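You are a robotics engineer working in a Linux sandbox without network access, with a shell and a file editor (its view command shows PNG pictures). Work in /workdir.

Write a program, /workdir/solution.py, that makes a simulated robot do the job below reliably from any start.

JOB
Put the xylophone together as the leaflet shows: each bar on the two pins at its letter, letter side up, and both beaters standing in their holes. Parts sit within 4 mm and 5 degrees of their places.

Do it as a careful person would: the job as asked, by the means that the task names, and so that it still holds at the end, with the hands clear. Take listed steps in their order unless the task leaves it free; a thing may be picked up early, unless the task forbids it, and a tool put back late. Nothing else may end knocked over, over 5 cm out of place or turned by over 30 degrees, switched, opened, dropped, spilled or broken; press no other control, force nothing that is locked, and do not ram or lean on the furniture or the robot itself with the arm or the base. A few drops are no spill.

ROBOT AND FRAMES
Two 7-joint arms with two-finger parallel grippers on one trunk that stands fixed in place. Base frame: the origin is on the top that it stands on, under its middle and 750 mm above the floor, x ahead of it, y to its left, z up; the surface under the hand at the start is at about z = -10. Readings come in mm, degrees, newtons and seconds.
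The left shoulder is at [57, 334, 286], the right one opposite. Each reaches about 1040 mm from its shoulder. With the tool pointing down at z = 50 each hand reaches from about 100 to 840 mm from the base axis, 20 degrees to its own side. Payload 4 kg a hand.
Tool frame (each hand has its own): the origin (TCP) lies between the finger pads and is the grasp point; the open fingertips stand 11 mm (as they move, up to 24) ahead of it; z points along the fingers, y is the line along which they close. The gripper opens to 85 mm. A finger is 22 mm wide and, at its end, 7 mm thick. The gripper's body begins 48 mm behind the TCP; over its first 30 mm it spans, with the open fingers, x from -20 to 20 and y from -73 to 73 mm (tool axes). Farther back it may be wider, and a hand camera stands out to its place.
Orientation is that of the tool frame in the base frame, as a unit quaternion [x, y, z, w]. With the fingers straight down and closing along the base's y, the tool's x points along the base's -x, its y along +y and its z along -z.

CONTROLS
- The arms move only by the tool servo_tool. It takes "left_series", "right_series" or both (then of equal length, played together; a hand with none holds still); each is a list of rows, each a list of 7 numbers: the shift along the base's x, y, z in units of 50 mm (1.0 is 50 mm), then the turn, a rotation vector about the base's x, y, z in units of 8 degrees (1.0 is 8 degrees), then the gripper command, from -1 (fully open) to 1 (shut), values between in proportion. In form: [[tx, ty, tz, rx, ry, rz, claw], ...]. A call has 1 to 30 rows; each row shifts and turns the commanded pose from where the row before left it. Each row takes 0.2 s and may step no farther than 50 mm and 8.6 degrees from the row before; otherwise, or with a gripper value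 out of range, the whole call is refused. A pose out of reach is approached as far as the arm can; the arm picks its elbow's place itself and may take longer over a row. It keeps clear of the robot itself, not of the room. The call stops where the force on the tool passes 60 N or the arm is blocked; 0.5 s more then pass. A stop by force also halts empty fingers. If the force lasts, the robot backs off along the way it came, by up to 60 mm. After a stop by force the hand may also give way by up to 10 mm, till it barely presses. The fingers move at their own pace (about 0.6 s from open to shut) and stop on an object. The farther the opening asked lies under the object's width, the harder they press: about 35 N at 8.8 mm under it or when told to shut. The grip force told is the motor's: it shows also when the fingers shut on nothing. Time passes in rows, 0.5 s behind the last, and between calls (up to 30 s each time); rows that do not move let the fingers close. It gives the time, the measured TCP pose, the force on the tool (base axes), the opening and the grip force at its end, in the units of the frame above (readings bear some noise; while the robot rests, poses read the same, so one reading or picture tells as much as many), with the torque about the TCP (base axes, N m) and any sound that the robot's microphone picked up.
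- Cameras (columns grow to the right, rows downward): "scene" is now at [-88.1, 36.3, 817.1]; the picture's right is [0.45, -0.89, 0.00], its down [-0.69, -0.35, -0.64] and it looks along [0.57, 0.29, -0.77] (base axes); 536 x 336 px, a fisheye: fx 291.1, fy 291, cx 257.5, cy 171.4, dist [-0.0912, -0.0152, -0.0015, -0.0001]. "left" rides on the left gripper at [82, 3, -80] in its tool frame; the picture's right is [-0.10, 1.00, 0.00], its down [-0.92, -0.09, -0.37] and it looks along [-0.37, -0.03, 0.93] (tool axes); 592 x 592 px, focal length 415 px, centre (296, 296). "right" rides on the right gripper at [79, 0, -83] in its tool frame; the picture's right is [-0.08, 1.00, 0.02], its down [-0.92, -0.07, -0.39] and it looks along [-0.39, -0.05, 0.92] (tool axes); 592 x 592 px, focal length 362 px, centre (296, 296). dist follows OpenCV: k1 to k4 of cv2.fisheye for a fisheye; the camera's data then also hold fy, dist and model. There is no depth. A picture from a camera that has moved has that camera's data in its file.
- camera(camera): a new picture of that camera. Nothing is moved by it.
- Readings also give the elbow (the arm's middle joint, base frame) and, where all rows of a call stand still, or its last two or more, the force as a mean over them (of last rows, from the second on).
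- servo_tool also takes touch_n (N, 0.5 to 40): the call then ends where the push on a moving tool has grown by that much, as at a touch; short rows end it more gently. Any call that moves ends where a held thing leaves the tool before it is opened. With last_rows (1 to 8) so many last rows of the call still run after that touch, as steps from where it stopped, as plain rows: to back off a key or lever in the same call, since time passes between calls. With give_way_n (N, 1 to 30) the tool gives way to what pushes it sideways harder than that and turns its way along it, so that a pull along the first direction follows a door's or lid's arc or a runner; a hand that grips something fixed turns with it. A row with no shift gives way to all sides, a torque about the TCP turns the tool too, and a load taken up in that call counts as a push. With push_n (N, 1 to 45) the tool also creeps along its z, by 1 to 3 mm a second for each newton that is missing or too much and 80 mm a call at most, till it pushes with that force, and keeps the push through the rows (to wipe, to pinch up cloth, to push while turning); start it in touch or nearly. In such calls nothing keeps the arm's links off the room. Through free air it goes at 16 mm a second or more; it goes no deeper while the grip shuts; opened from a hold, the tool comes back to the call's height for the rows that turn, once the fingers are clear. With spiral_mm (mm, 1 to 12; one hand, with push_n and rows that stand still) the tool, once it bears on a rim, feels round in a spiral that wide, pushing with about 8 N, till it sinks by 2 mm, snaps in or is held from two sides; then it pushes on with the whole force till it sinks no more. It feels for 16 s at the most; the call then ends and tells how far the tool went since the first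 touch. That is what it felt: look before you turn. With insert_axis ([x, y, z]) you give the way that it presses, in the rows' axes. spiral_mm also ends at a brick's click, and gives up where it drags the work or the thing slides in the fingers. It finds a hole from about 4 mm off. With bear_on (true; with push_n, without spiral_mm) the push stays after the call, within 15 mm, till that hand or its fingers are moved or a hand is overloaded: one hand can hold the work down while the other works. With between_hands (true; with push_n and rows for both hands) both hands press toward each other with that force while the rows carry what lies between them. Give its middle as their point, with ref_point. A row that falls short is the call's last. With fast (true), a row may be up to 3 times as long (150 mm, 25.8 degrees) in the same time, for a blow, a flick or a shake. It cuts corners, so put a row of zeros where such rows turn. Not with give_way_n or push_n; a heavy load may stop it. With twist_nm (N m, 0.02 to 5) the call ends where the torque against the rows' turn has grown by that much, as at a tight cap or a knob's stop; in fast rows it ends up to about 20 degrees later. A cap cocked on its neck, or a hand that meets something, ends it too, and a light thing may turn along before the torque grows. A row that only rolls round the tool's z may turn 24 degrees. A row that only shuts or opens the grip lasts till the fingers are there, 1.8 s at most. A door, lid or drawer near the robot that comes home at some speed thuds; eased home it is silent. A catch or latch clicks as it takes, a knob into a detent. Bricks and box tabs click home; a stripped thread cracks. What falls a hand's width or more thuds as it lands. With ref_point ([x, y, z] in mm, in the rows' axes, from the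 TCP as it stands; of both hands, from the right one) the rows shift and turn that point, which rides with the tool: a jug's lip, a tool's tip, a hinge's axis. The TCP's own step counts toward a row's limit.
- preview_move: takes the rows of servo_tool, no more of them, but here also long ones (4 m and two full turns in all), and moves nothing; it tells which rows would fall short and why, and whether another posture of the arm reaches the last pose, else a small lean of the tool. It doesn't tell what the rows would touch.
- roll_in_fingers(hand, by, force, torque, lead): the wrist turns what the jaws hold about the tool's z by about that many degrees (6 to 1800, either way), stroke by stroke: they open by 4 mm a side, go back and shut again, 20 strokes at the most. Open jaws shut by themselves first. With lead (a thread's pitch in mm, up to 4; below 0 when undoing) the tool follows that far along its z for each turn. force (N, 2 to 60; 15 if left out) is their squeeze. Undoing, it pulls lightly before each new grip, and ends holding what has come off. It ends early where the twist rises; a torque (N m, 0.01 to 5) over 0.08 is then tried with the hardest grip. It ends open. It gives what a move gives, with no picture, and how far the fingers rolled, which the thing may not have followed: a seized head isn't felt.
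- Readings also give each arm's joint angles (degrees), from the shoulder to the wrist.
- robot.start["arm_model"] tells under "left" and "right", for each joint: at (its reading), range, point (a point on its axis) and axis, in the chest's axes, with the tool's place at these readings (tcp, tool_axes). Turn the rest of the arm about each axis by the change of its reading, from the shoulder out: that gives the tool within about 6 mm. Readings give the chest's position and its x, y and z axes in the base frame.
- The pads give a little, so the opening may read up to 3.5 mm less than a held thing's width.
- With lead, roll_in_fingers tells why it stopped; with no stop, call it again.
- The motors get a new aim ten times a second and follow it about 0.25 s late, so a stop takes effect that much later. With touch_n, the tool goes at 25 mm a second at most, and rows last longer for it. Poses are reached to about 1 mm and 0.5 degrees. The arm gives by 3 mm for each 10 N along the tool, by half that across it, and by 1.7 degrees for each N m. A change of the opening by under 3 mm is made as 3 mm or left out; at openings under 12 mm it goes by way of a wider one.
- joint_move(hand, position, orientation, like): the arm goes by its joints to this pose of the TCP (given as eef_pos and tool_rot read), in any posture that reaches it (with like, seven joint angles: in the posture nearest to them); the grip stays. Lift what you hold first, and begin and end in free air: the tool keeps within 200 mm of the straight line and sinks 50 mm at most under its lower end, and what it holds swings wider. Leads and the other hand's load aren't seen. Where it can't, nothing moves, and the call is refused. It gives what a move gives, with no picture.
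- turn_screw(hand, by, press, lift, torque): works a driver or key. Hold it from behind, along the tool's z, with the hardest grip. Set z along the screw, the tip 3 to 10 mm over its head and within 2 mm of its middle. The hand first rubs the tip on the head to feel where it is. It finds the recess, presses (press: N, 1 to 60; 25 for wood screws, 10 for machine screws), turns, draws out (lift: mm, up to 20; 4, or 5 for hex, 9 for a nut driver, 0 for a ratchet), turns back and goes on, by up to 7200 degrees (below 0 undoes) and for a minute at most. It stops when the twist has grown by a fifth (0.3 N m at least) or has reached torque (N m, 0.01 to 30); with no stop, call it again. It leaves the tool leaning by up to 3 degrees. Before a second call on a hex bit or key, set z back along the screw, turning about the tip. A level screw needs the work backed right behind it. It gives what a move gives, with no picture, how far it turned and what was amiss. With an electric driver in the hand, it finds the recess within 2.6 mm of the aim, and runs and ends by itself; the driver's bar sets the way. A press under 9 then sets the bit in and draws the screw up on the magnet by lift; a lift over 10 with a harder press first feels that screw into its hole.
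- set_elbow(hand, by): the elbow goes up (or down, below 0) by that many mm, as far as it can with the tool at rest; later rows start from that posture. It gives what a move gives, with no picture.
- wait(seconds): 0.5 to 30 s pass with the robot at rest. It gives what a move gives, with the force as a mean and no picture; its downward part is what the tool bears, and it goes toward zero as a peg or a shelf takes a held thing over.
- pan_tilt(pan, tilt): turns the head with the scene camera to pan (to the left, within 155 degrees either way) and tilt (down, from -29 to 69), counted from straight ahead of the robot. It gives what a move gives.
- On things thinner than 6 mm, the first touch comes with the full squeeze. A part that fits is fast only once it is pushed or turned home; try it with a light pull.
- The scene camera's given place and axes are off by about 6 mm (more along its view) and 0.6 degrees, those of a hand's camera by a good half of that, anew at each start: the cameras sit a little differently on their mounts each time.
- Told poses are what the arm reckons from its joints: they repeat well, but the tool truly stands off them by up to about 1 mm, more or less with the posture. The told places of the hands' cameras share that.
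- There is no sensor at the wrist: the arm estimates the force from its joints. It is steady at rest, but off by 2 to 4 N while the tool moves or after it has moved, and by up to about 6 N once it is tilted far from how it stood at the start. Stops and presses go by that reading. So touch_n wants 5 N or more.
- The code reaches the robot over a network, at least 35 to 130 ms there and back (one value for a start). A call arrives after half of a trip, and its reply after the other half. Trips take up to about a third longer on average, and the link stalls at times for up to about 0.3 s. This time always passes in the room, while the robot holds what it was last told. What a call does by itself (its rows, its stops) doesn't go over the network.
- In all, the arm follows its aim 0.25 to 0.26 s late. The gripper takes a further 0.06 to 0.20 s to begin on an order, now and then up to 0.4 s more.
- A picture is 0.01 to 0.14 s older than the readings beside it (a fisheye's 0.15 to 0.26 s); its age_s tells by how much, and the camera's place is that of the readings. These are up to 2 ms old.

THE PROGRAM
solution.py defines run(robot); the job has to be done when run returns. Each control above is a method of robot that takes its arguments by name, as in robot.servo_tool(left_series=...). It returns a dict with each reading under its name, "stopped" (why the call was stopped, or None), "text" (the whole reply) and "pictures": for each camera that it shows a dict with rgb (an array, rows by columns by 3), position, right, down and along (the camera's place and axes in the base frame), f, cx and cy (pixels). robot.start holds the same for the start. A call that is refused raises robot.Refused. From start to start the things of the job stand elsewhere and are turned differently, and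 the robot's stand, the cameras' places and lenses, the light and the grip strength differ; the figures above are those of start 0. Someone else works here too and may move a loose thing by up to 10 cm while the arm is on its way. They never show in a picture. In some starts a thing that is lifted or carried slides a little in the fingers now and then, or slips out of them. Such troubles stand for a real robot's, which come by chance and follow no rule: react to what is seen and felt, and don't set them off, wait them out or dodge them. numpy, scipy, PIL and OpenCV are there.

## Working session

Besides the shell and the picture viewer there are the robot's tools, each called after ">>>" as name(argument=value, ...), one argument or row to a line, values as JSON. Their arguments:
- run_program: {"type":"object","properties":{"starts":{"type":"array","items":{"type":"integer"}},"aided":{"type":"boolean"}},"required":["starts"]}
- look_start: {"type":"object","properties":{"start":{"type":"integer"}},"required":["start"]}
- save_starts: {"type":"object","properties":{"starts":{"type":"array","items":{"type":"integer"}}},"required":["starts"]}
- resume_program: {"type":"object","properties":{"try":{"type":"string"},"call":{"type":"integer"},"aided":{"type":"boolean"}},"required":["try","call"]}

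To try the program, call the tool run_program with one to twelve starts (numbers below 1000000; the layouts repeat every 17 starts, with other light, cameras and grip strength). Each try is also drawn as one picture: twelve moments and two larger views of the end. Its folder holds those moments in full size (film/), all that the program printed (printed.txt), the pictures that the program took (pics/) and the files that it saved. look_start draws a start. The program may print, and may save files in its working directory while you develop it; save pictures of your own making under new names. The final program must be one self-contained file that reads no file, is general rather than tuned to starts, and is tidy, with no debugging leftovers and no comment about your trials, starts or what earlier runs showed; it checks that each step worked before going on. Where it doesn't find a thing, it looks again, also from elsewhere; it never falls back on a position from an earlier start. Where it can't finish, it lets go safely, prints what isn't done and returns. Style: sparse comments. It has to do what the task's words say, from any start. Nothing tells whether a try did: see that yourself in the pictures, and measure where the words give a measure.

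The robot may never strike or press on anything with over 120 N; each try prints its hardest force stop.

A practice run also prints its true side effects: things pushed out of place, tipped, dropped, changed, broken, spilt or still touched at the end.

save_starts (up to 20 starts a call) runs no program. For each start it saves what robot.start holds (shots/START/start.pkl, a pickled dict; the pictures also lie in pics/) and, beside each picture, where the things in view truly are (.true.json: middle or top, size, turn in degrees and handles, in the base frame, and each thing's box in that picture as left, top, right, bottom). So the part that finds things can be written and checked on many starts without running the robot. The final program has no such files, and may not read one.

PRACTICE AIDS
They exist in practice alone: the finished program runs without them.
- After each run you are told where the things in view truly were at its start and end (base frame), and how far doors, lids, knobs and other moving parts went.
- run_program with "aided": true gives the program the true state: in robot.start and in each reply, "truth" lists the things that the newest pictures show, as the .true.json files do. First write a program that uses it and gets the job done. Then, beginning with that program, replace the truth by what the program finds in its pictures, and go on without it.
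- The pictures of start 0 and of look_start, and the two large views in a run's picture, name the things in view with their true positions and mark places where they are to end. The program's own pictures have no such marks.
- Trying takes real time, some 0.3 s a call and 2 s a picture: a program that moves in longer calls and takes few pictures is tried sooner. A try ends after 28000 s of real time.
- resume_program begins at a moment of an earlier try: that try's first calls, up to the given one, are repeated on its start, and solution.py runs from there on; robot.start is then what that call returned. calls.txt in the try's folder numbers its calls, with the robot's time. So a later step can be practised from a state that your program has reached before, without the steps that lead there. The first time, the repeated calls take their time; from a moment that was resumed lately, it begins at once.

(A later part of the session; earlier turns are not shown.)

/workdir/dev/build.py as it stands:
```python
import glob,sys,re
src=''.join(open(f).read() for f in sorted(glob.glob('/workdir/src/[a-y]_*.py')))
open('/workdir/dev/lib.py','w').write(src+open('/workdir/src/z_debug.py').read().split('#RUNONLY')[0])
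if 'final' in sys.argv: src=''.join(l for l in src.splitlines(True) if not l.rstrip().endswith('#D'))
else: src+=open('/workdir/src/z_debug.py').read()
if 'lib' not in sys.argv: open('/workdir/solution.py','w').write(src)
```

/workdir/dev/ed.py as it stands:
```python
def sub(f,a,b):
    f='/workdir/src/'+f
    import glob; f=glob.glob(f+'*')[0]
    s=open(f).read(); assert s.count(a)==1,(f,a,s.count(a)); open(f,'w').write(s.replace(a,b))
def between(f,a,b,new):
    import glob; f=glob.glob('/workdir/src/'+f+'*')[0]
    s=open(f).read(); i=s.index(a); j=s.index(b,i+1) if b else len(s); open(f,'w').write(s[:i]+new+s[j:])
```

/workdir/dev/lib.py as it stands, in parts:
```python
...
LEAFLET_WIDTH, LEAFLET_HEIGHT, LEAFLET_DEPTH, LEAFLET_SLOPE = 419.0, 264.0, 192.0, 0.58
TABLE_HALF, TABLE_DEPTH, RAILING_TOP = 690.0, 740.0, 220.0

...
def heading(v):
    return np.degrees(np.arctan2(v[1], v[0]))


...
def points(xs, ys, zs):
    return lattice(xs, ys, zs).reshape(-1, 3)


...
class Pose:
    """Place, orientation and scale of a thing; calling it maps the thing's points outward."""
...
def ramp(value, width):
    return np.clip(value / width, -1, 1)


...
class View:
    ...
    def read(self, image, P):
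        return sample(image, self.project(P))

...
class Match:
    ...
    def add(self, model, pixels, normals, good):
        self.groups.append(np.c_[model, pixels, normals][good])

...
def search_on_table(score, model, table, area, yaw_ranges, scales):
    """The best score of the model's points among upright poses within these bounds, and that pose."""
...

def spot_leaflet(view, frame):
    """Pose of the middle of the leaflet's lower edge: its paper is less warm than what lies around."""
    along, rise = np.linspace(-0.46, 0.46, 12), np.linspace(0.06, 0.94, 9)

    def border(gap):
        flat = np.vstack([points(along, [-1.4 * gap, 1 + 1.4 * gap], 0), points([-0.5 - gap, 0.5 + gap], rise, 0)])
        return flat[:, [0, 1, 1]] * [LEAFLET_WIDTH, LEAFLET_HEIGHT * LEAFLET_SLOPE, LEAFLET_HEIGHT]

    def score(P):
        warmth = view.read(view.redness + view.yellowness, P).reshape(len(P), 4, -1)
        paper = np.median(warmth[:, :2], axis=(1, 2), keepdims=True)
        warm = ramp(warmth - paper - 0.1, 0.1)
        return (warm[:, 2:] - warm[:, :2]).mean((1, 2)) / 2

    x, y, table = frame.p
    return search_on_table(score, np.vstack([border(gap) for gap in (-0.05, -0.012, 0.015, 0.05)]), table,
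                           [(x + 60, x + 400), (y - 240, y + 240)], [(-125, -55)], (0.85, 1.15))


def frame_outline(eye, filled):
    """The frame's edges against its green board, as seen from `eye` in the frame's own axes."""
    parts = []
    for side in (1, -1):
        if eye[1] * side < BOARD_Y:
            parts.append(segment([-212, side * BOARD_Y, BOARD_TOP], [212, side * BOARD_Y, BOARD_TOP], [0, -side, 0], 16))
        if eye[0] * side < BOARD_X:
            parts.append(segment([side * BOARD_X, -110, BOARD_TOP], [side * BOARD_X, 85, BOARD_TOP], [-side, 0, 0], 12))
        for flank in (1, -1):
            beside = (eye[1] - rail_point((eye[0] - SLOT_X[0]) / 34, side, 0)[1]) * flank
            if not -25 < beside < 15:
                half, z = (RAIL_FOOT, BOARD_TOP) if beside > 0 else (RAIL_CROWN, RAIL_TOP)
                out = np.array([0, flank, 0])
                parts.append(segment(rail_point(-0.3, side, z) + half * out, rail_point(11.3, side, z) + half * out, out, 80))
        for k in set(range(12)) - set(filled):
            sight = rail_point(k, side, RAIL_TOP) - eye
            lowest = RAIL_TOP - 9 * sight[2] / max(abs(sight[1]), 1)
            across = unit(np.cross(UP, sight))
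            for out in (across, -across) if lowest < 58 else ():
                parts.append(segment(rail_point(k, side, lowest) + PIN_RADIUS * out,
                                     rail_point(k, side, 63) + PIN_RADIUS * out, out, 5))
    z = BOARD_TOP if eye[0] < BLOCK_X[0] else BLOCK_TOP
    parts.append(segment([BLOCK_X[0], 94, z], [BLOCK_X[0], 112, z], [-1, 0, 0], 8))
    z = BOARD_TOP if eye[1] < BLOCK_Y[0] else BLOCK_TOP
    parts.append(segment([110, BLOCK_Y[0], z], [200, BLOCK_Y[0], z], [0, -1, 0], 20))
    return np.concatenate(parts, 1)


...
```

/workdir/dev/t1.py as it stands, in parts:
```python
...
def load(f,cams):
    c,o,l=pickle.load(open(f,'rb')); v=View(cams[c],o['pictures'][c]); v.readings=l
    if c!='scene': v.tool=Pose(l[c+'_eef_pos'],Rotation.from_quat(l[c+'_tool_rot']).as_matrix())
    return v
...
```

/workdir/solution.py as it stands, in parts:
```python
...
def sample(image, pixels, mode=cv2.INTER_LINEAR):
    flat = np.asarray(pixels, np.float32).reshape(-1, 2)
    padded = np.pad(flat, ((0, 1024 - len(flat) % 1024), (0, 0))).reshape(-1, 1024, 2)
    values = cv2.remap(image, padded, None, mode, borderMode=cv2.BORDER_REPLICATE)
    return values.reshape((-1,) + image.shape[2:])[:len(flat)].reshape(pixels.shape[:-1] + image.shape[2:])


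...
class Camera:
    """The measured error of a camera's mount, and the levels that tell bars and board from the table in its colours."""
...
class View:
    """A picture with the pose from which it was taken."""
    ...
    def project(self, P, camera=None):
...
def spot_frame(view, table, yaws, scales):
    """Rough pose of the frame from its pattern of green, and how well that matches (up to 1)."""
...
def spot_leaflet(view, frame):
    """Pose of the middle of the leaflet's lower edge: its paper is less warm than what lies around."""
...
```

```bash
cd /workdir && ls runs/030_start114 runs/030_start114/film; for d in runs/030_*; do echo $d; cat $d/printed.txt; done; cat dev/ev.py; head -5 runs/030_start114/calls.txt
```

```text
runs/030_start114:
calls.txt
film
film.png
pics
printed.txt
solution.py

runs/030_start114/film:
00_0s.png
01_22s.png
02_61s.png
03_85s.png
04_118s.png
05_149s.png
06_209s.png
07_264s.png
08_330s.png
09_411s.png
10_568s.png
11_635s.png
runs/030_start103
runs/030_start104
runs/030_start114
import sys; sys.path.insert(0,'dev')
from t1 import *
import re
n=sys.argv[1] if len(sys.argv)>1 else sorted(os.listdir('runs'))[-1][:3]
for run in sorted(glob.glob(f'runs/{n}_*'),key=lambda r:int(re.findall(r'start(\d+)',r)[0])):
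    L=open(run+'/log.txt').read().splitlines(); msg=''
    if os.path.exists(run+'/end.pk'):
        T=pickle.load(open(run+'/end.pk','rb')); T=T['things'] if isinstance(T,dict) else T
        F0=cal(run)[0]; t=[t for t in T if t['name']=='xylophone frame'][0]; mv=np.linalg.norm(F0.p[:2]-t['centre'][:2])
        F=Pose([*t['centre'][:2],t['foot_top_z'][0]],F0.R if abs(wrap(heading(F0.R[:,0])-t['yaw']))<.6 else turn(t['yaw']*UP),F0.scale); tb=Table(F,F); e=[]
        for k in range(12):
            b=[t for t in T if t['name']==('low ' if k<7 else 'high ')+NOTES[k].lower()+' note bar']
            d=np.linalg.norm(tb.slot(k)(-7*UP)-b[0]['centre']) if b else 999; e.append(d)
            if d>3 or b[0]['tilt']>2: msg+=f' BAD {NOTES[k]} {d:.0f}'
        bt=[(round(float(min(np.linalg.norm((tb.socket(i)(TIP*.463)-t['centre'])*[1,1,.3]) for i in (0,1))),1),t['tilt']) for t in T if t['name']=='beater']
        msg+=f' frame moved {mv:.1f} bars<={max([x for x in e if x<=3]+[0]):.1f} beaters {bt}'
    msg+=' nudges '+' '.join((l.split()[-1].split('.')[0]+'>' if 'easing' in l else '-' if 'None' in l else '%.0f'%np.linalg.norm(np.array(l[9:-1].split(),float))) if l[0]==' ' else '|' for l in L if l.startswith(('   ball','   easing','BEATER')))
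    print(run[5:],[l for l in L if ' t=' in l][-1].split()[-1],msg); cur=''; v=''; cnt={}
    for l in L:
        if l.startswith(('BAR','BEATER')): cur=l
        if l.startswith('  [v'): v=l[3:7]
        if 'TEST DROP' not in l and re.search('TROUBLE|!!|relayings|handover|draggings|spiral|  short|Error|STRAY',l): 
            key=(cur,re.sub(r'[-\d. ]+','',l)); cnt[key]=cnt.get(key,0)+1
            if cnt[key] in (1,2,4,8): print("  ","x%d"%cnt[key] if cnt[key]>2 else "",cur,v,re.sub(r' +',' ',l.strip().replace('array',''))[:100])
1 1.5 s set_elbow
2 1.5 s preview_move
3 2.5 s servo_tool
4 9.0 s servo_tool
5 10.6 s servo_tool
```

View /workdir/runs/030_start104/film.png

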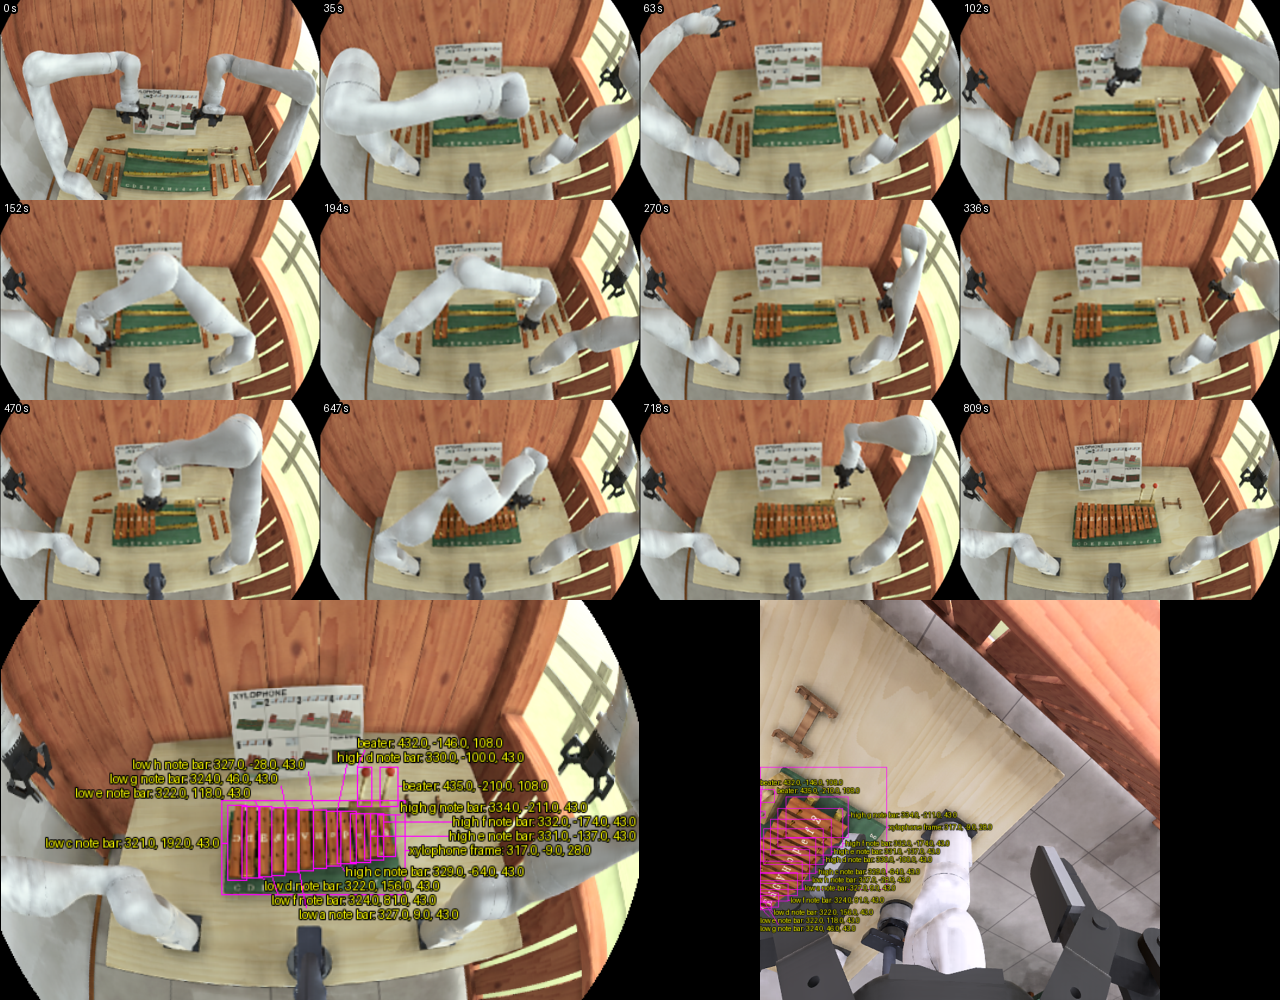

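```bash
cd /workdir && ls start0 start0/pics shots/0 shots/0/pics dev; python3 - <<'E'
import json,glob
for f in sorted(glob.glob('shots/0/pics/*.true.json'))[:3]:
    d=json.load(open(f)); print(f,type(d), list(d)[:10] if isinstance(d,dict) else len(d))
    T=d['things'] if isinstance(d,dict) else d
    for t in T[:3]: print(t)
    if isinstance(d,dict):
        for k in d:
            if k!='things': print(k,str(d[k])[:1200])
E
```

```text
dev:
base.py
build.py
ed.py
ev.py
final_v1.py
fitmodel.py
g1.py
g2.py
g3.py
g4.py
js.py
lay0.png
lay12.png
lay18.png
lay6.png
layouts.py
lib.py
lib_old.py
m.png
m2.png
m3.png
mg.py
mont.py
pm.py
sc0.png
sc1.png
t1.py
t10.py
t2.py
t20.py
t21.py
t22.py
t23.py
t24.py
t25.py
t26.py
t3.py
t4.py
t5.py
t6.py
t7.py
t8.py
t9.py
v0.py

shots/0:
pics
start.pkl

shots/0/pics:
000_left.json
000_left.png
000_left.true.json
000_right.json
000_right.png
000_right.true.json
000_scene.json
000_scene.png
000_scene.true.json

start0:
pics

start0/pics:
000_left.json
000_left.png
000_right.json
000_right.png
000_scene.json
000_scene.png
shots/0/pics/000_left.true.json <class 'dict'> ['time_s', 'things']
{'name': 'xylophone frame', 'centre': [284.0, 165.0, 25.0], 'size': [444.0, 238.0, 69.0], 'yaw': -84.0, 'tilt': 0, 'foot_top_z': [-10.0, 59.0], 'box': [0, 0, 412, 211]}
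{'name': 'low c note bar', 'centre': [161.0, 423.0, -3.0], 'size': [25.0, 204.0, 14.0], 'yaw': 91.0, 'tilt': 0, 'foot_top_z': [-10.0, 4.0]}
{'name': 'low d note bar', 'centre': [235.0, 586.0, -3.0], 'size': [25.0, 196.0, 14.0], 'yaw': 98.0, 'tilt': 0, 'foot_top_z': [-10.0, 4.0]}
time_s 0.0
shots/0/pics/000_right.true.json <class 'dict'> ['time_s', 'things']
{'name': 'xylophone frame', 'centre': [284.0, 165.0, 25.0], 'size': [444.0, 238.0, 69.0], 'yaw': -84.0, 'tilt': 0, 'foot_top_z': [-10.0, 59.0], 'box': [408, 0, 592, 220]}
{'name': 'low c note bar', 'centre': [161.0, 423.0, -3.0], 'size': [25.0, 204.0, 14.0], 'yaw': 91.0, 'tilt': 0, 'foot_top_z': [-10.0, 4.0]}
{'name': 'low d note bar', 'centre': [235.0, 586.0, -3.0], 'size': [25.0, 196.0, 14.0], 'yaw': 98.0, 'tilt': 0, 'foot_top_z': [-10.0, 4.0]}
time_s 0.0
shots/0/pics/000_scene.true.json <class 'dict'> ['time_s', 'things']
{'name': 'xylophone frame', 'centre': [284.0, 165.0, 25.0], 'size': [444.0, 238.0, 69.0], 'yaw': -84.0, 'tilt': 0, 'foot_top_z': [-10.0, 59.0], 'box': [194, 197, 353, 304]}
{'name': 'low c note bar', 'centre': [161.0, 423.0, -3.0], 'size': [25.0, 204.0, 14.0], 'yaw': 91.0, 'tilt': 0, 'foot_top_z': [-10.0, 4.0], 'box': [187, 217, 206, 244]}
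{'name': 'low d note bar', 'centre': [235.0, 586.0, -3.0], 'size': [25.0, 196.0, 14.0], 'yaw': 98.0, 'tilt': 0, 'foot_top_z': [-10.0, 4.0], 'box': [150, 184, 178, 221]}
time_s 0.0
```

```bash
cd /workdir && ls runs/030_start104/pics | head -40; ls pics | head; ls runs | head -20
```

```text
000_left.json
000_left.png
000_right.json
000_right.png
000_scene.json
000_scene.png
013_scene.json
013_scene.png
015_scene.json
015_scene.png
018_left.json
018_left.png
022_left.json
022_left.png
028_left.json
028_left.png
032_left.json
032_left.png
036_left.json
036_left.png
040_left.json
040_left.png
045_left.json
045_left.png
059_right.json
059_right.png
062_right.json
062_right.png
067_right.json
067_right.png
073_right.json
073_right.png
077_right.json
077_right.png
082_right.json
082_right.png
087_right.json
087_right.png
096_left.json
096_left.png
015_start13
016_start1
016_start13
018_start3
019_start10
019_start13
019_start5
020_start5
020_start6
020_start7
021_start5
021_start6
021_start7
022_start12
022_start8
022_start9
023_start14
023_start15
023_start16
024_start51
```

```bash
cd /workdir && python3 - <<'E'
import json,glob,numpy as np,cv2
best=[]
for run,L in (('runs/030_start104',[664,29,118]),('runs/030_start103',[571,-53,124]),('runs/030_start114',[599,-213,132])):
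  for f in glob.glob(run+'/pics/*t.json'):
    d=json.load(open(f))
    if 'position' not in d: continue
    R=np.c_[d['right'],d['down'],d['along']]; q=(np.array(L)+[-40,0,-30]-d['position'])@R
    if q[2]>0 and np.abs(q[:2]/q[2]).max()<0.55: best.append((q[2],f))
best.sort(); print(best[:6])
ims=[cv2.imread(f.replace('.json','.png')) for _,f in best[:4]]
cv2.imwrite('dev/m.png',np.vstack([np.hstack(ims[:2]),np.hstack(ims[2:4])]))
E
```

```text
[(np.float64(275.67397), 'runs/030_start103/pics/459_right.json'), (np.float64(306.37732), 'runs/030_start103/pics/503_right.json'), (np.float64(307.4399), 'runs/030_start103/pics/484_right.json'), (np.float64(307.74001), 'runs/030_start103/pics/493_right.json'), (np.float64(307.95105), 'runs/030_start103/pics/473_right.json'), (np.float64(308.15603000000004), 'runs/030_start103/pics/470_right.json')]
```

View /workdir/dev/m.png

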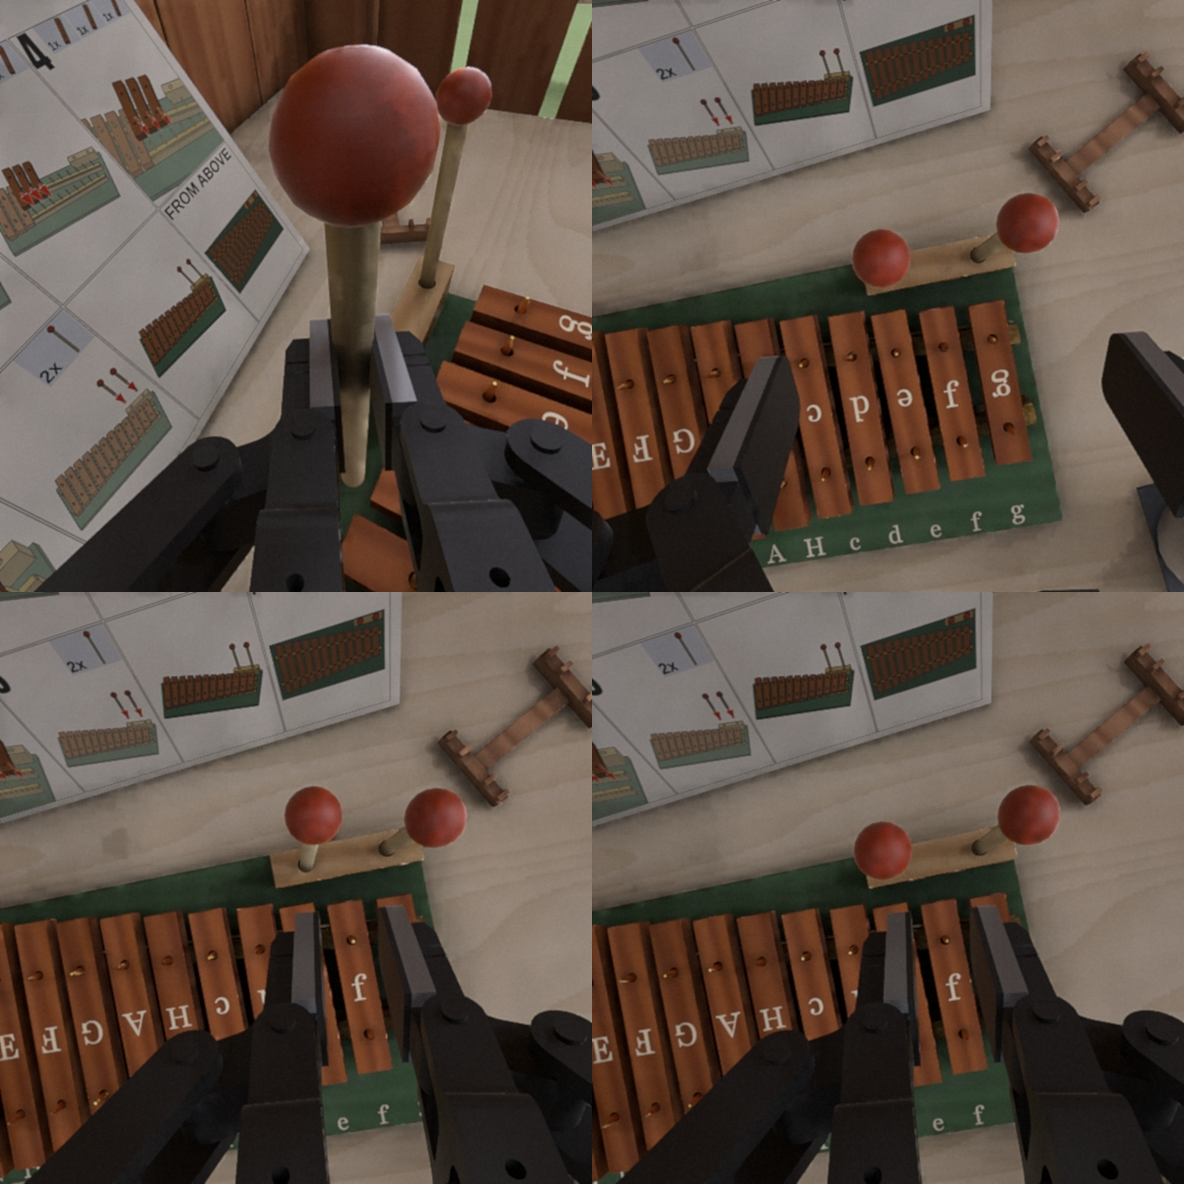

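```bash
cd /workdir && python3 - <<'E'
import json,glob,numpy as np,cv2,pickle,os,re
from scipy.spatial.transform import Rotation
tiles=[];seen=set()
runs=[]
for run in sorted(glob.glob('runs/02[4-9]_*')):
    s=run.split('start')[1]
    if s in seen or not os.path.exists(run+'/end.pk') or not os.path.isdir(run+'/pics'): continue
    T=pickle.load(open(run+'/end.pk','rb')); T=T['things'] if isinstance(T,dict) else T
    t=[t for t in T if t['name']=='leaflet']
    if t: seen.add(s); runs.append((run,t[0]['centre'],t[0]['yaw']))
runs+=[('runs/030_start104',[664,29,118],-86),('runs/030_start103',[571,-53,124],-91),('runs/030_start114',[599,-213,132],-94)]
for run,c,yaw in runs:
    R0=Rotation.from_euler('z',yaw,degrees=True).as_matrix()
    u,v=np.meshgrid(np.linspace(-230,230,320),np.linspace(150,-140,220))
    P=np.dstack([u,v*0.58-20,v])@R0.T+c
    best=None
    for f in glob.glob(run+'/pics/*t.json'):
        d=json.load(open(f))
        if 'position' not in d: continue
        R=np.c_[d['right'],d['down'],d['along']]; q=(P[::20,::20]-d['position'])@R
        p=q[...,:2]/np.maximum(q[...,2:],1)*d['f']+296
        sc=((p>0)&(p<[592,400])).all(-1).mean()
        if best is None or sc>best[0]: best=(sc,f,d)
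    _,f,d=best; R=np.c_[d['right'],d['down'],d['along']]; q=(P-d['position'])@R
    p=(q[...,:2]/np.maximum(q[...,2:],1)*d['f']+296).astype(np.float32)
    im=cv2.remap(cv2.imread(f.replace('.json','.png')),p,None,cv2.INTER_CUBIC)
    im=np.clip(im*(230/np.percentile(im,90)),0,255).astype(np.uint8)
    cv2.putText(im,run.split('start')[1],(270,18),0,.6,(255,0,0),2); tiles.append(im)
while len(tiles)%4: tiles.append(tiles[0]*0)
cv2.imwrite('dev/m.png',np.vstack([np.hstack(tiles[i:i+4]) for i in range(0,len(tiles),4)])); print(len(runs))
E
```

```text
3
```

View /workdir/dev/m.png

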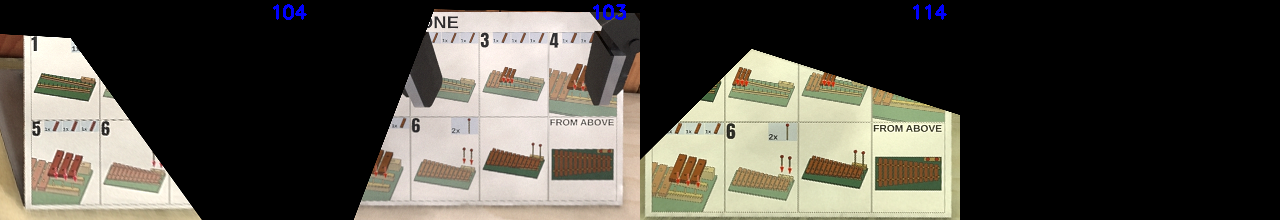

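```bash
cd /workdir && python3 - <<'E'
import json,glob,numpy as np,cv2,os
from solution import *
tiles=[];seen=set()
for run in sorted(glob.glob('runs/0[23]*_*')):
    s=run.split('start')[1]
    fs=sorted(glob.glob(run+'/pics/*_scene.json'))
    if s in seen or len(fs)<3: continue
    seen.add(s); f=fs[2]; d=json.load(open(f)); d['rgb']=cv2.imread(f.replace('.json','.png'))[...,::-1]
    v=View(Camera('scene'),d)
    _,fr=spot_frame(v,-5,[(-140,-40),(40,140)],(.88,1.12)); _,L=spot_leaflet(v,fr)
    u,w=np.meshgrid(np.linspace(-215,215,250),np.linspace(268,-4,176))
    im=sample(v.rgb,v.project(L(np.dstack([u,w*.58,w]))),cv2.INTER_CUBIC)
    im=np.clip(im*(230/np.percentile(im,85,axis=(0,1))),0,255).astype(np.uint8)[...,::-1].copy()
    cv2.putText(im,s,(200,14),0,.5,(255,0,0),1); tiles.append(im)
tiles=tiles[-25:]
while len(tiles)%5: tiles.append(tiles[0]*0)
cv2.imwrite('dev/m.png',np.vstack([np.hstack(tiles[i:i+5]) for i in range(0,len(tiles),5)])); print(len(seen))
E
```

```text
28
```

View /workdir/dev/m.png

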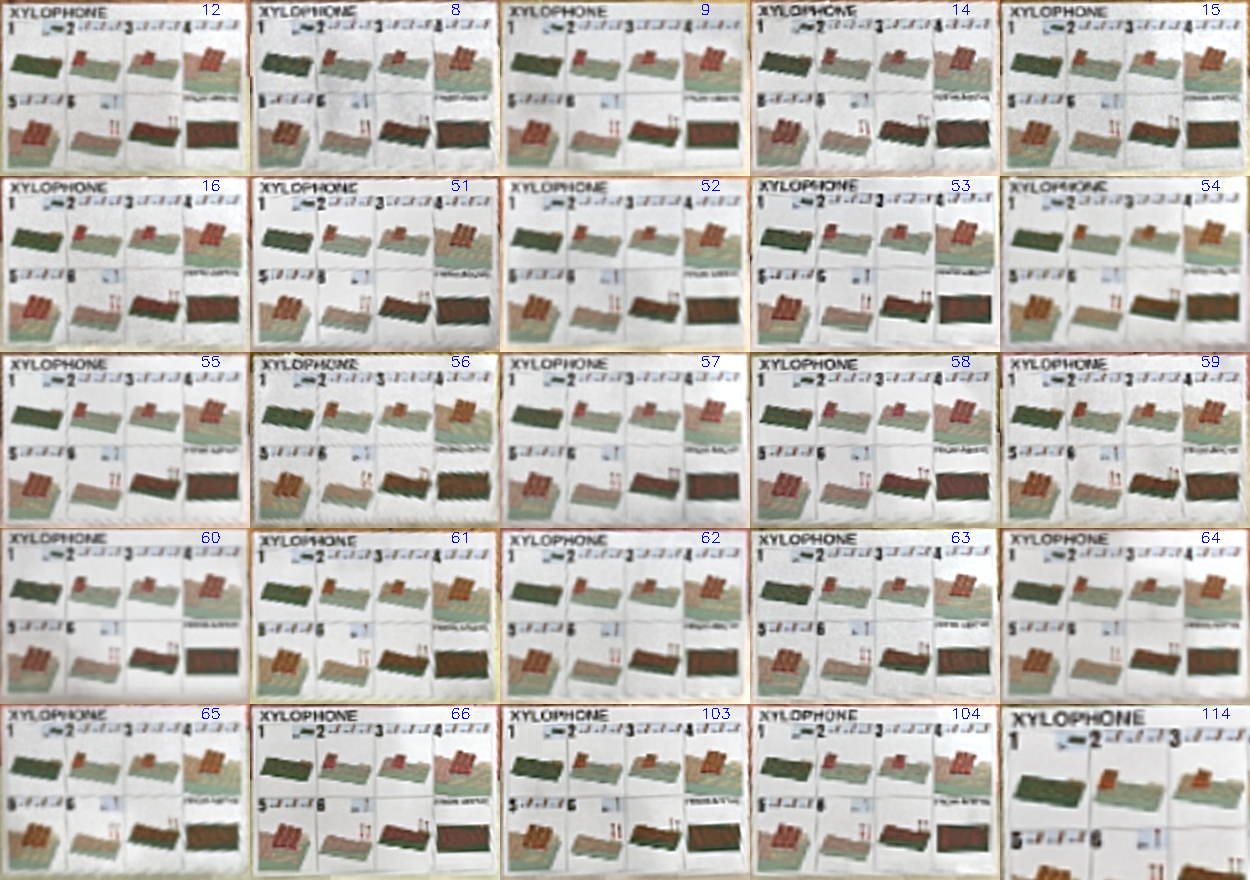

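```bash
cd /workdir && cat > dev/t27.py <<'E'
import json,glob,numpy as np,cv2,os,sys
sys.path.insert(0,'dev')
from lib import *
tiles=[]
for run in sorted(glob.glob('runs/030_*')):
  for f in sorted(glob.glob(run+'/pics/*_scene.json'))[1:]:
    d=json.load(open(f)); d['rgb']=cv2.imread(f.replace('.json','.png'))[...,::-1]
    v=View(Camera('scene'),d)
    s0,fr=spot_frame(v,-5,[(-140,-40),(40,140)],(.88,1.12)); s,L=spot_leaflet(v,fr)
    print(f,round(s0,2),round(s,2),L([0,96,132]).round(),round(heading(L.R[:,0])),round(L.scale,2))
    if '114' in run:
        im=cv2.resize(d['rgb'][...,::-1],None,fx=2,fy=2)
        q=v.project(L([[-209,0,0],[209,0,0],[209,153,264],[-209,153,264]]))*2
        cv2.polylines(im,[q.astype(np.int32)],True,(255,0,0),1)
        w=cv2.resize(np.clip((v.redness+v.yellowness)*200+30,0,255).astype(np.uint8),None,fx=2,fy=2)
        tiles.append(np.hstack([im[:400,230:830],np.dstack([w]*3)[:400,230:830]]))
cv2.imwrite('dev/m.png',np.vstack(tiles[-2:]))
E
python3 dev/t27.py
```

```text
runs/030_start103/pics/012_scene.json 0.99 0.79 [569. -46. 122.] -91 0.96
runs/030_start103/pics/014_scene.json 1.0 0.8 [569. -46. 122.] -91 0.96
runs/030_start104/pics/013_scene.json 0.99 0.87 [658.  38. 121.] -86 0.95
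runs/030_start104/pics/015_scene.json 0.99 0.87 [658.  38. 121.] -86 0.95
runs/030_start114/pics/013_scene.json 0.97 0.65 [ 725. -182.  111.] -95 0.88
runs/030_start114/pics/015_scene.json 0.95 0.65 [ 723. -183.  111.] -95 0.88
```

View /workdir/dev/m.png

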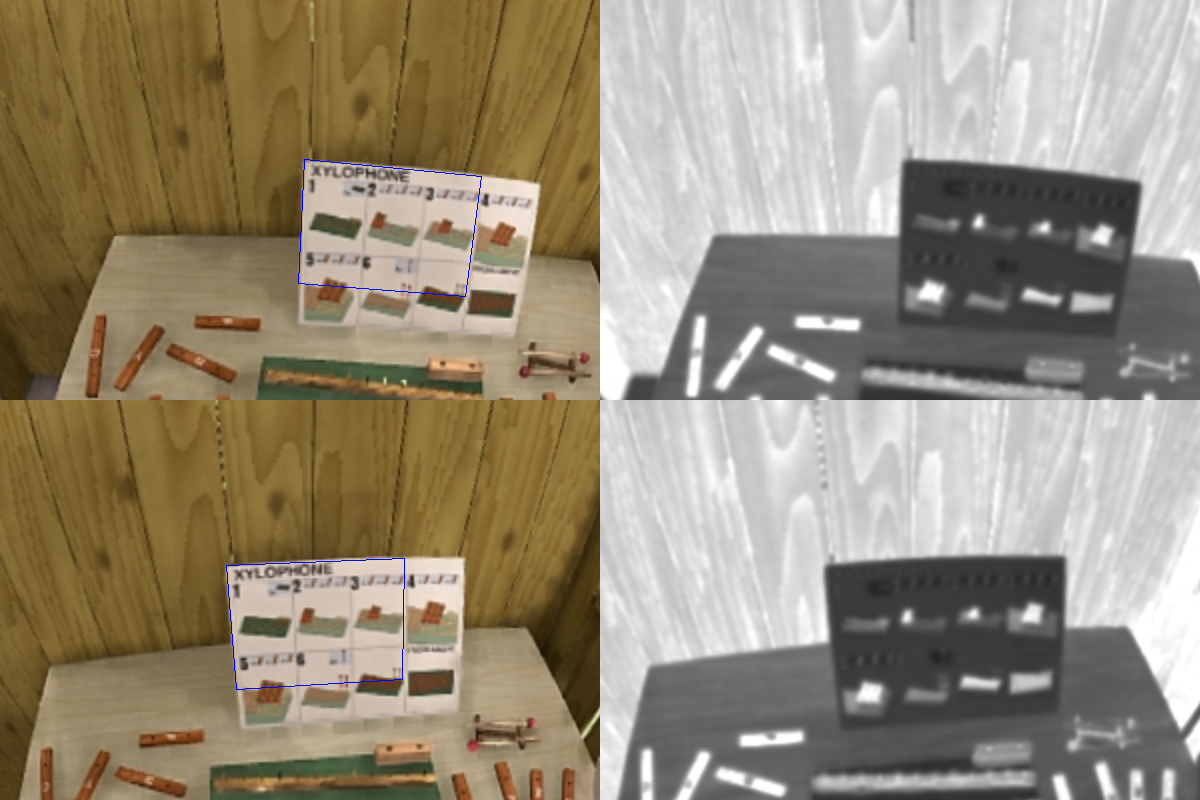

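>>> save_starts(
  starts=[67,68,69,70,71,72,73,74,75,76,77,78,79,80,81,82,83,84,85,86],
)

```text
shots/67: start.pkl, pics/000_scene.true.json, pics/000_right.true.json, pics/000_left.true.json
shots/68: start.pkl, pics/000_scene.true.json, pics/000_right.true.json, pics/000_left.true.json
shots/69: start.pkl, pics/000_scene.true.json, pics/000_right.true.json, pics/000_left.true.json
shots/70: start.pkl, pics/000_scene.true.json, pics/000_right.true.json, pics/000_left.true.json
shots/71: start.pkl, pics/000_scene.true.json, pics/000_right.true.json, pics/000_left.true.json
shots/72: start.pkl, pics/000_scene.true.json, pics/000_right.true.json, pics/000_left.true.json
shots/73: start.pkl, pics/000_scene.true.json, pics/000_right.true.json, pics/000_left.true.json
shots/74: start.pkl, pics/000_scene.true.json, pics/000_right.true.json, pics/000_left.true.json
shots/75: start.pkl, pics/000_scene.true.json, pics/000_right.true.json, pics/000_left.true.json
shots/76: start.pkl, pics/000_scene.true.json, pics/000_right.true.json, pics/000_left.true.json
shots/77: start.pkl, pics/000_scene.true.json, pics/000_right.true.json, pics/000_left.true.json
shots/78: start.pkl, pics/000_scene.true.json, pics/000_right.true.json, pics/000_left.true.json
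shots/79: start.pkl, pics/000_scene.true.json, pics/000_right.true.json, pics/000_left.true.json
shots/80: start.pkl, pics/000_scene.true.json, pics/000_right.true.json, pics/000_left.true.json
shots/81: start.pkl, pics/000_scene.true.json, pics/000_right.true.json, pics/000_left.true.json
shots/82: start.pkl, pics/000_scene.true.json, pics/000_right.true.json, pics/000_left.true.json
shots/83: start.pkl, pics/000_scene.true.json, pics/000_right.true.json, pics/000_left.true.json
shots/84: start.pkl, pics/000_scene.true.json, pics/000_right.true.json, pics/000_left.true.json
shots/85: start.pkl, pics/000_scene.true.json, pics/000_right.true.json, pics/000_left.true.json
shots/86: start.pkl, pics/000_scene.true.json, pics/000_right.true.json, pics/000_left.true.json
```

```bash
cd /workdir && cat > dev/t28.py <<'E'
import json,glob,numpy as np,cv2,os,sys,pickle
sys.path.insert(0,'dev')
from lib import *
data=[];seen=set();acc=[]
for run in sorted(glob.glob('runs/0*_*')):
    s=run.split('start')[1]
    fs=sorted(glob.glob(run+'/pics/*_scene.json'))
    if s in seen or len(fs)<3: continue
    seen.add(s); f=fs[2]; d=json.load(open(f)); d['rgb']=cv2.imread(f.replace('.json','.png'))[...,::-1]
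    v=View(Camera('scene'),d)
    _,fr=spot_frame(v,-5,[(-140,-40),(40,140)],(.88,1.12)); _,L=spot_leaflet(v,fr)
    c=L([0,96,132]) if s!='114' else np.array([599,-213,132.])
    data.append(('r'+s,d,fr.p,c))
    if s!='114':
        u,w=np.meshgrid(np.linspace(-.5,.5,101)*419,np.linspace(1,0,101)*264)
        im=sample(v.smooth,v.project(L(np.dstack([u,w*.58,w])))); acc.append(im/np.percentile(im,80,axis=(0,1)))
pickle.dump(data,open('dev/leaf.pk','wb'))
m=np.median(acc,0); pickle.dump(np.array(acc),open('dev/leafacc.pk','wb'))
im=cv2.resize(np.clip(m*230,0,255).astype(np.uint8)[...,::-1],(1010,606))
for i in range(11): cv2.putText(im,'%.1f'%(i/10-.5),(i*100,600),0,.4,(255,0,0)); cv2.putText(im,'%.1f'%(1-i/10),(0,i*60+8),0,.4,(255,0,0))
cv2.imwrite('dev/m.png',im); print(len(data))
E
python3 dev/t28.py
```

```text
31
```

View /workdir/dev/m.png

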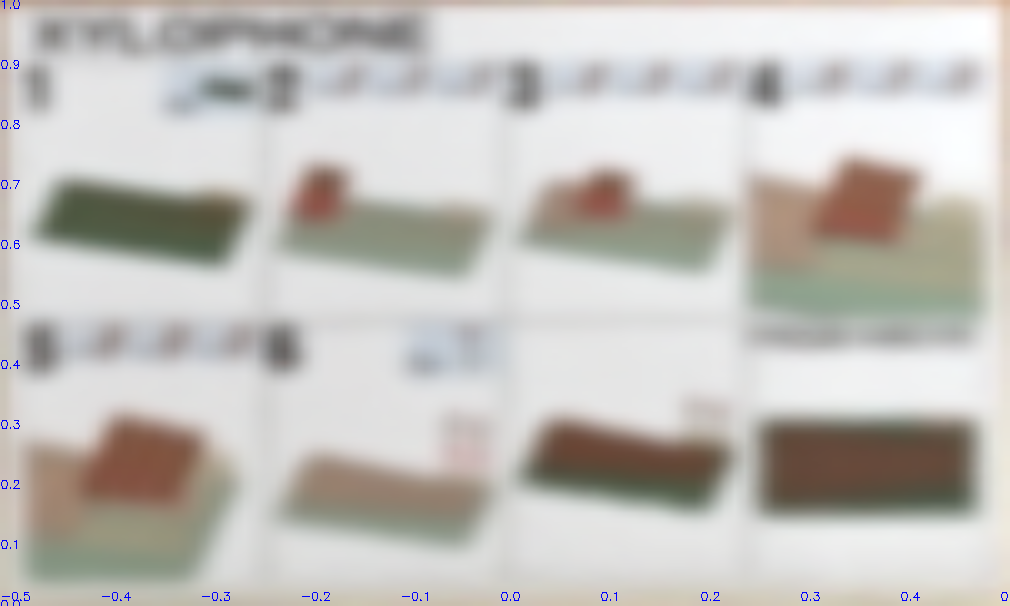

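```bash
cd /workdir && cp dev/lib.py dev/lib_old.py && python3 - <<'E'
import sys; sys.path.insert(0,'dev')
from ed import *
between('c_','def spot_leaflet','def frame_outline','''def spot_leaflet(view, frame):
    """Pose of the middle of the leaflet's lower edge, from its dark drawings and from its paper being less warm than the room."""
    along, rise = np.linspace(-0.46, 0.46, 12), np.linspace(0.06, 0.94, 9)
    borders = np.vstack([part for gap in (-0.05, -0.012, 0.015, 0.05)
                         for part in (points(along, [-1.4 * gap, 1 + 1.4 * gap], 0), points([-0.5 - gap, 0.5 + gap], rise, 0))])
    drawings = (LEAFLET_DRAWINGS[:, None] + points([-0.06, -0.02, 0.02, 0.06], [0, -0.14, 0.14], 0)).reshape(-1, 3)

    def score(P):
        warmth = view.read(view.redness + view.yellowness, P[:, :len(borders)]).reshape(len(P), 4, -1)
        warm = ramp(warmth - np.median(warmth[:, :2], axis=(1, 2), keepdims=True) - 0.08, 0.08)
        light = view.read(view.light, P[:, len(borders):]).reshape(len(P), -1, 3) + 5
        dark = ramp(1 - light[..., 0] / light[..., 1:].min(2), 0.4)
        return (warm[:, 2:] - warm[:, :2]).mean((1, 2)) / 3 + dark.mean(1) / 3

    x, y, table = frame.p
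    model = np.vstack([borders, drawings])[:, [0, 1, 1]] * [LEAFLET_WIDTH, LEAFLET_HEIGHT * LEAFLET_SLOPE, LEAFLET_HEIGHT]
    return search_on_table(score, model, table, [(x + 60, x + 400), (y - 240, y + 240)], [(-125, -85), (-95, -55)], (0.85, 1.15))


''')
sub('a_','TABLE_HALF, TABLE_DEPTH','LEAFLET_DRAWINGS = np.array([[-0.37, 0.64, 0], [0.11, 0.23, 0], [0.355, 0.225, 0]])\nTABLE_HALF, TABLE_DEPTH')
E
python3 dev/build.py lib; grep -n "def frame_outline" -B4 src/c_frame.py
cat > dev/t29.py <<'E'
import json,glob,numpy as np,cv2,os,sys,pickle,time
sys.path.insert(0,'dev')
import lib,lib_old
data=pickle.load(open('dev/leaf.pk','rb'))
for s in sorted(map(int,os.listdir('shots'))):
    st=pickle.load(open(f'shots/{s}/start.pkl','rb')); T=json.load(open(f'shots/{s}/pics/000_scene.true.json'))['things']
    g=lambda n:[t['centre'] for t in T if t['name']==n]
    if g('leaflet') and g('xylophone frame'): data.append((f's{s}',st['pictures']['scene'],np.r_[g('xylophone frame')[0][:2],-5],np.array(g('leaflet')[0])))
def one(a):
    n,d,p,c=a; o=[]
    for m in (lib_old,lib):
        v=m.View(m.Camera('scene'),d); t=time.time(); s,L=m.spot_leaflet(v,m.Pose(p,np.eye(3))); o+=[round(s,2),int(np.linalg.norm((L([0,96,132])-c)[:2]))]
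    return n,*map(float,o),round(time.time()-t,1)
from multiprocessing import Pool
R=Pool(4).map(one,data)
for kind in 'rs':
    A=np.array([r[1:] for r in R if r[0][0]==kind]); print(kind,len(A),'old bad',(A[:,1]>25).sum(),'new bad',(A[:,3]>25).sum(),'new good scores',np.sort(A[A[:,3]<=25,2])[[0,1,2,3,-1]],'err',A[A[:,3]<=25,3].max(),'t',A[:,4].max())
print([r[:5] for r in R if r[2]>25 or r[4]>25])
E
python3 dev/t29.py
```

```text
42-    model = np.vstack([borders, drawings])[:, [0, 1, 1]] * [LEAFLET_WIDTH, LEAFLET_HEIGHT * LEAFLET_SLOPE, LEAFLET_HEIGHT]
43-    return search_on_table(score, model, table, [(x + 60, x + 400), (y - 240, y + 240)], [(-125, -85), (-95, -55)], (0.85, 1.15))
44-
45-
46:def frame_outline(eye, filled):
r 31 old bad 1 new bad 2 new good scores [0.74 0.81 0.84 0.87 0.94] err 1.0 t 1.1
s 52 old bad 3 new bad 1 new good scores [0.59 0.6  0.61 0.62 0.92] err 23.0 t 1.1
[('r6', 0.57, 0.0, 0.71, 79.0), ('r114', 0.65, 127.0, 0.86, 32.0), ('s6', 0.49, 64.0, 0.59, 16.0), ('s30', 0.84, 28.0, 0.92, 27.0), ('s72', 0.5, 204.0, 0.6, 10.0)]
```

```bash
cd /workdir && cat > dev/t30.py <<'E'
import json,glob,numpy as np,cv2,os,sys,pickle
sys.path.insert(0,'dev')
from lib import *
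data={d[0]:d for d in pickle.load(open('dev/leaf.pk','rb'))}
print([t for t in json.load(open('shots/6/pics/000_scene.true.json'))['things'] if t['name']=='leaflet'])
tiles=[]
for n in ('r6','r114'):
    _,d,p,c=data[n]; v=View(Camera('scene'),d); s,L=spot_leaflet(v,Pose(p,np.eye(3)))
    print(n,s,L([0,96,132]).round(),L.p.round(),L.scale,c,'frame',p.round())
    im=cv2.resize(d['rgb'][...,::-1],None,fx=2,fy=2)
    q=v.project(L([[-209,0,0],[209,0,0],[209,153,264],[-209,153,264]]))*2
    cv2.polylines(im,[q.astype(np.int32)],True,(255,0,0),1); tiles.append(im[80:400,290:790])
cv2.imwrite('dev/m.png',np.hstack(tiles))
E
python3 dev/t30.py
```

```text
[{'name': 'leaflet', 'centre': [552.0, -158.0, 130.0], 'size': [416.0, 191.0, 263.0], 'yaw': -91.0, 'tilt': 0, 'foot_top_z': [-1.0, 262.0], 'box': [269, 62, 392, 147]}]
r6 0.7050732374191284 [ 559. -168.  126.] [ 464. -164.   -5.] 0.9930020676190873 [ 496.91 -118.01  146.58] frame [ 314. -145.   -5.]
r114 0.8626680374145508 [ 628. -228.  138.] [ 525. -220.   -5.] 1.0836362838188107 [ 599. -213.  132.] frame [ 328. -129.   -5.]
```

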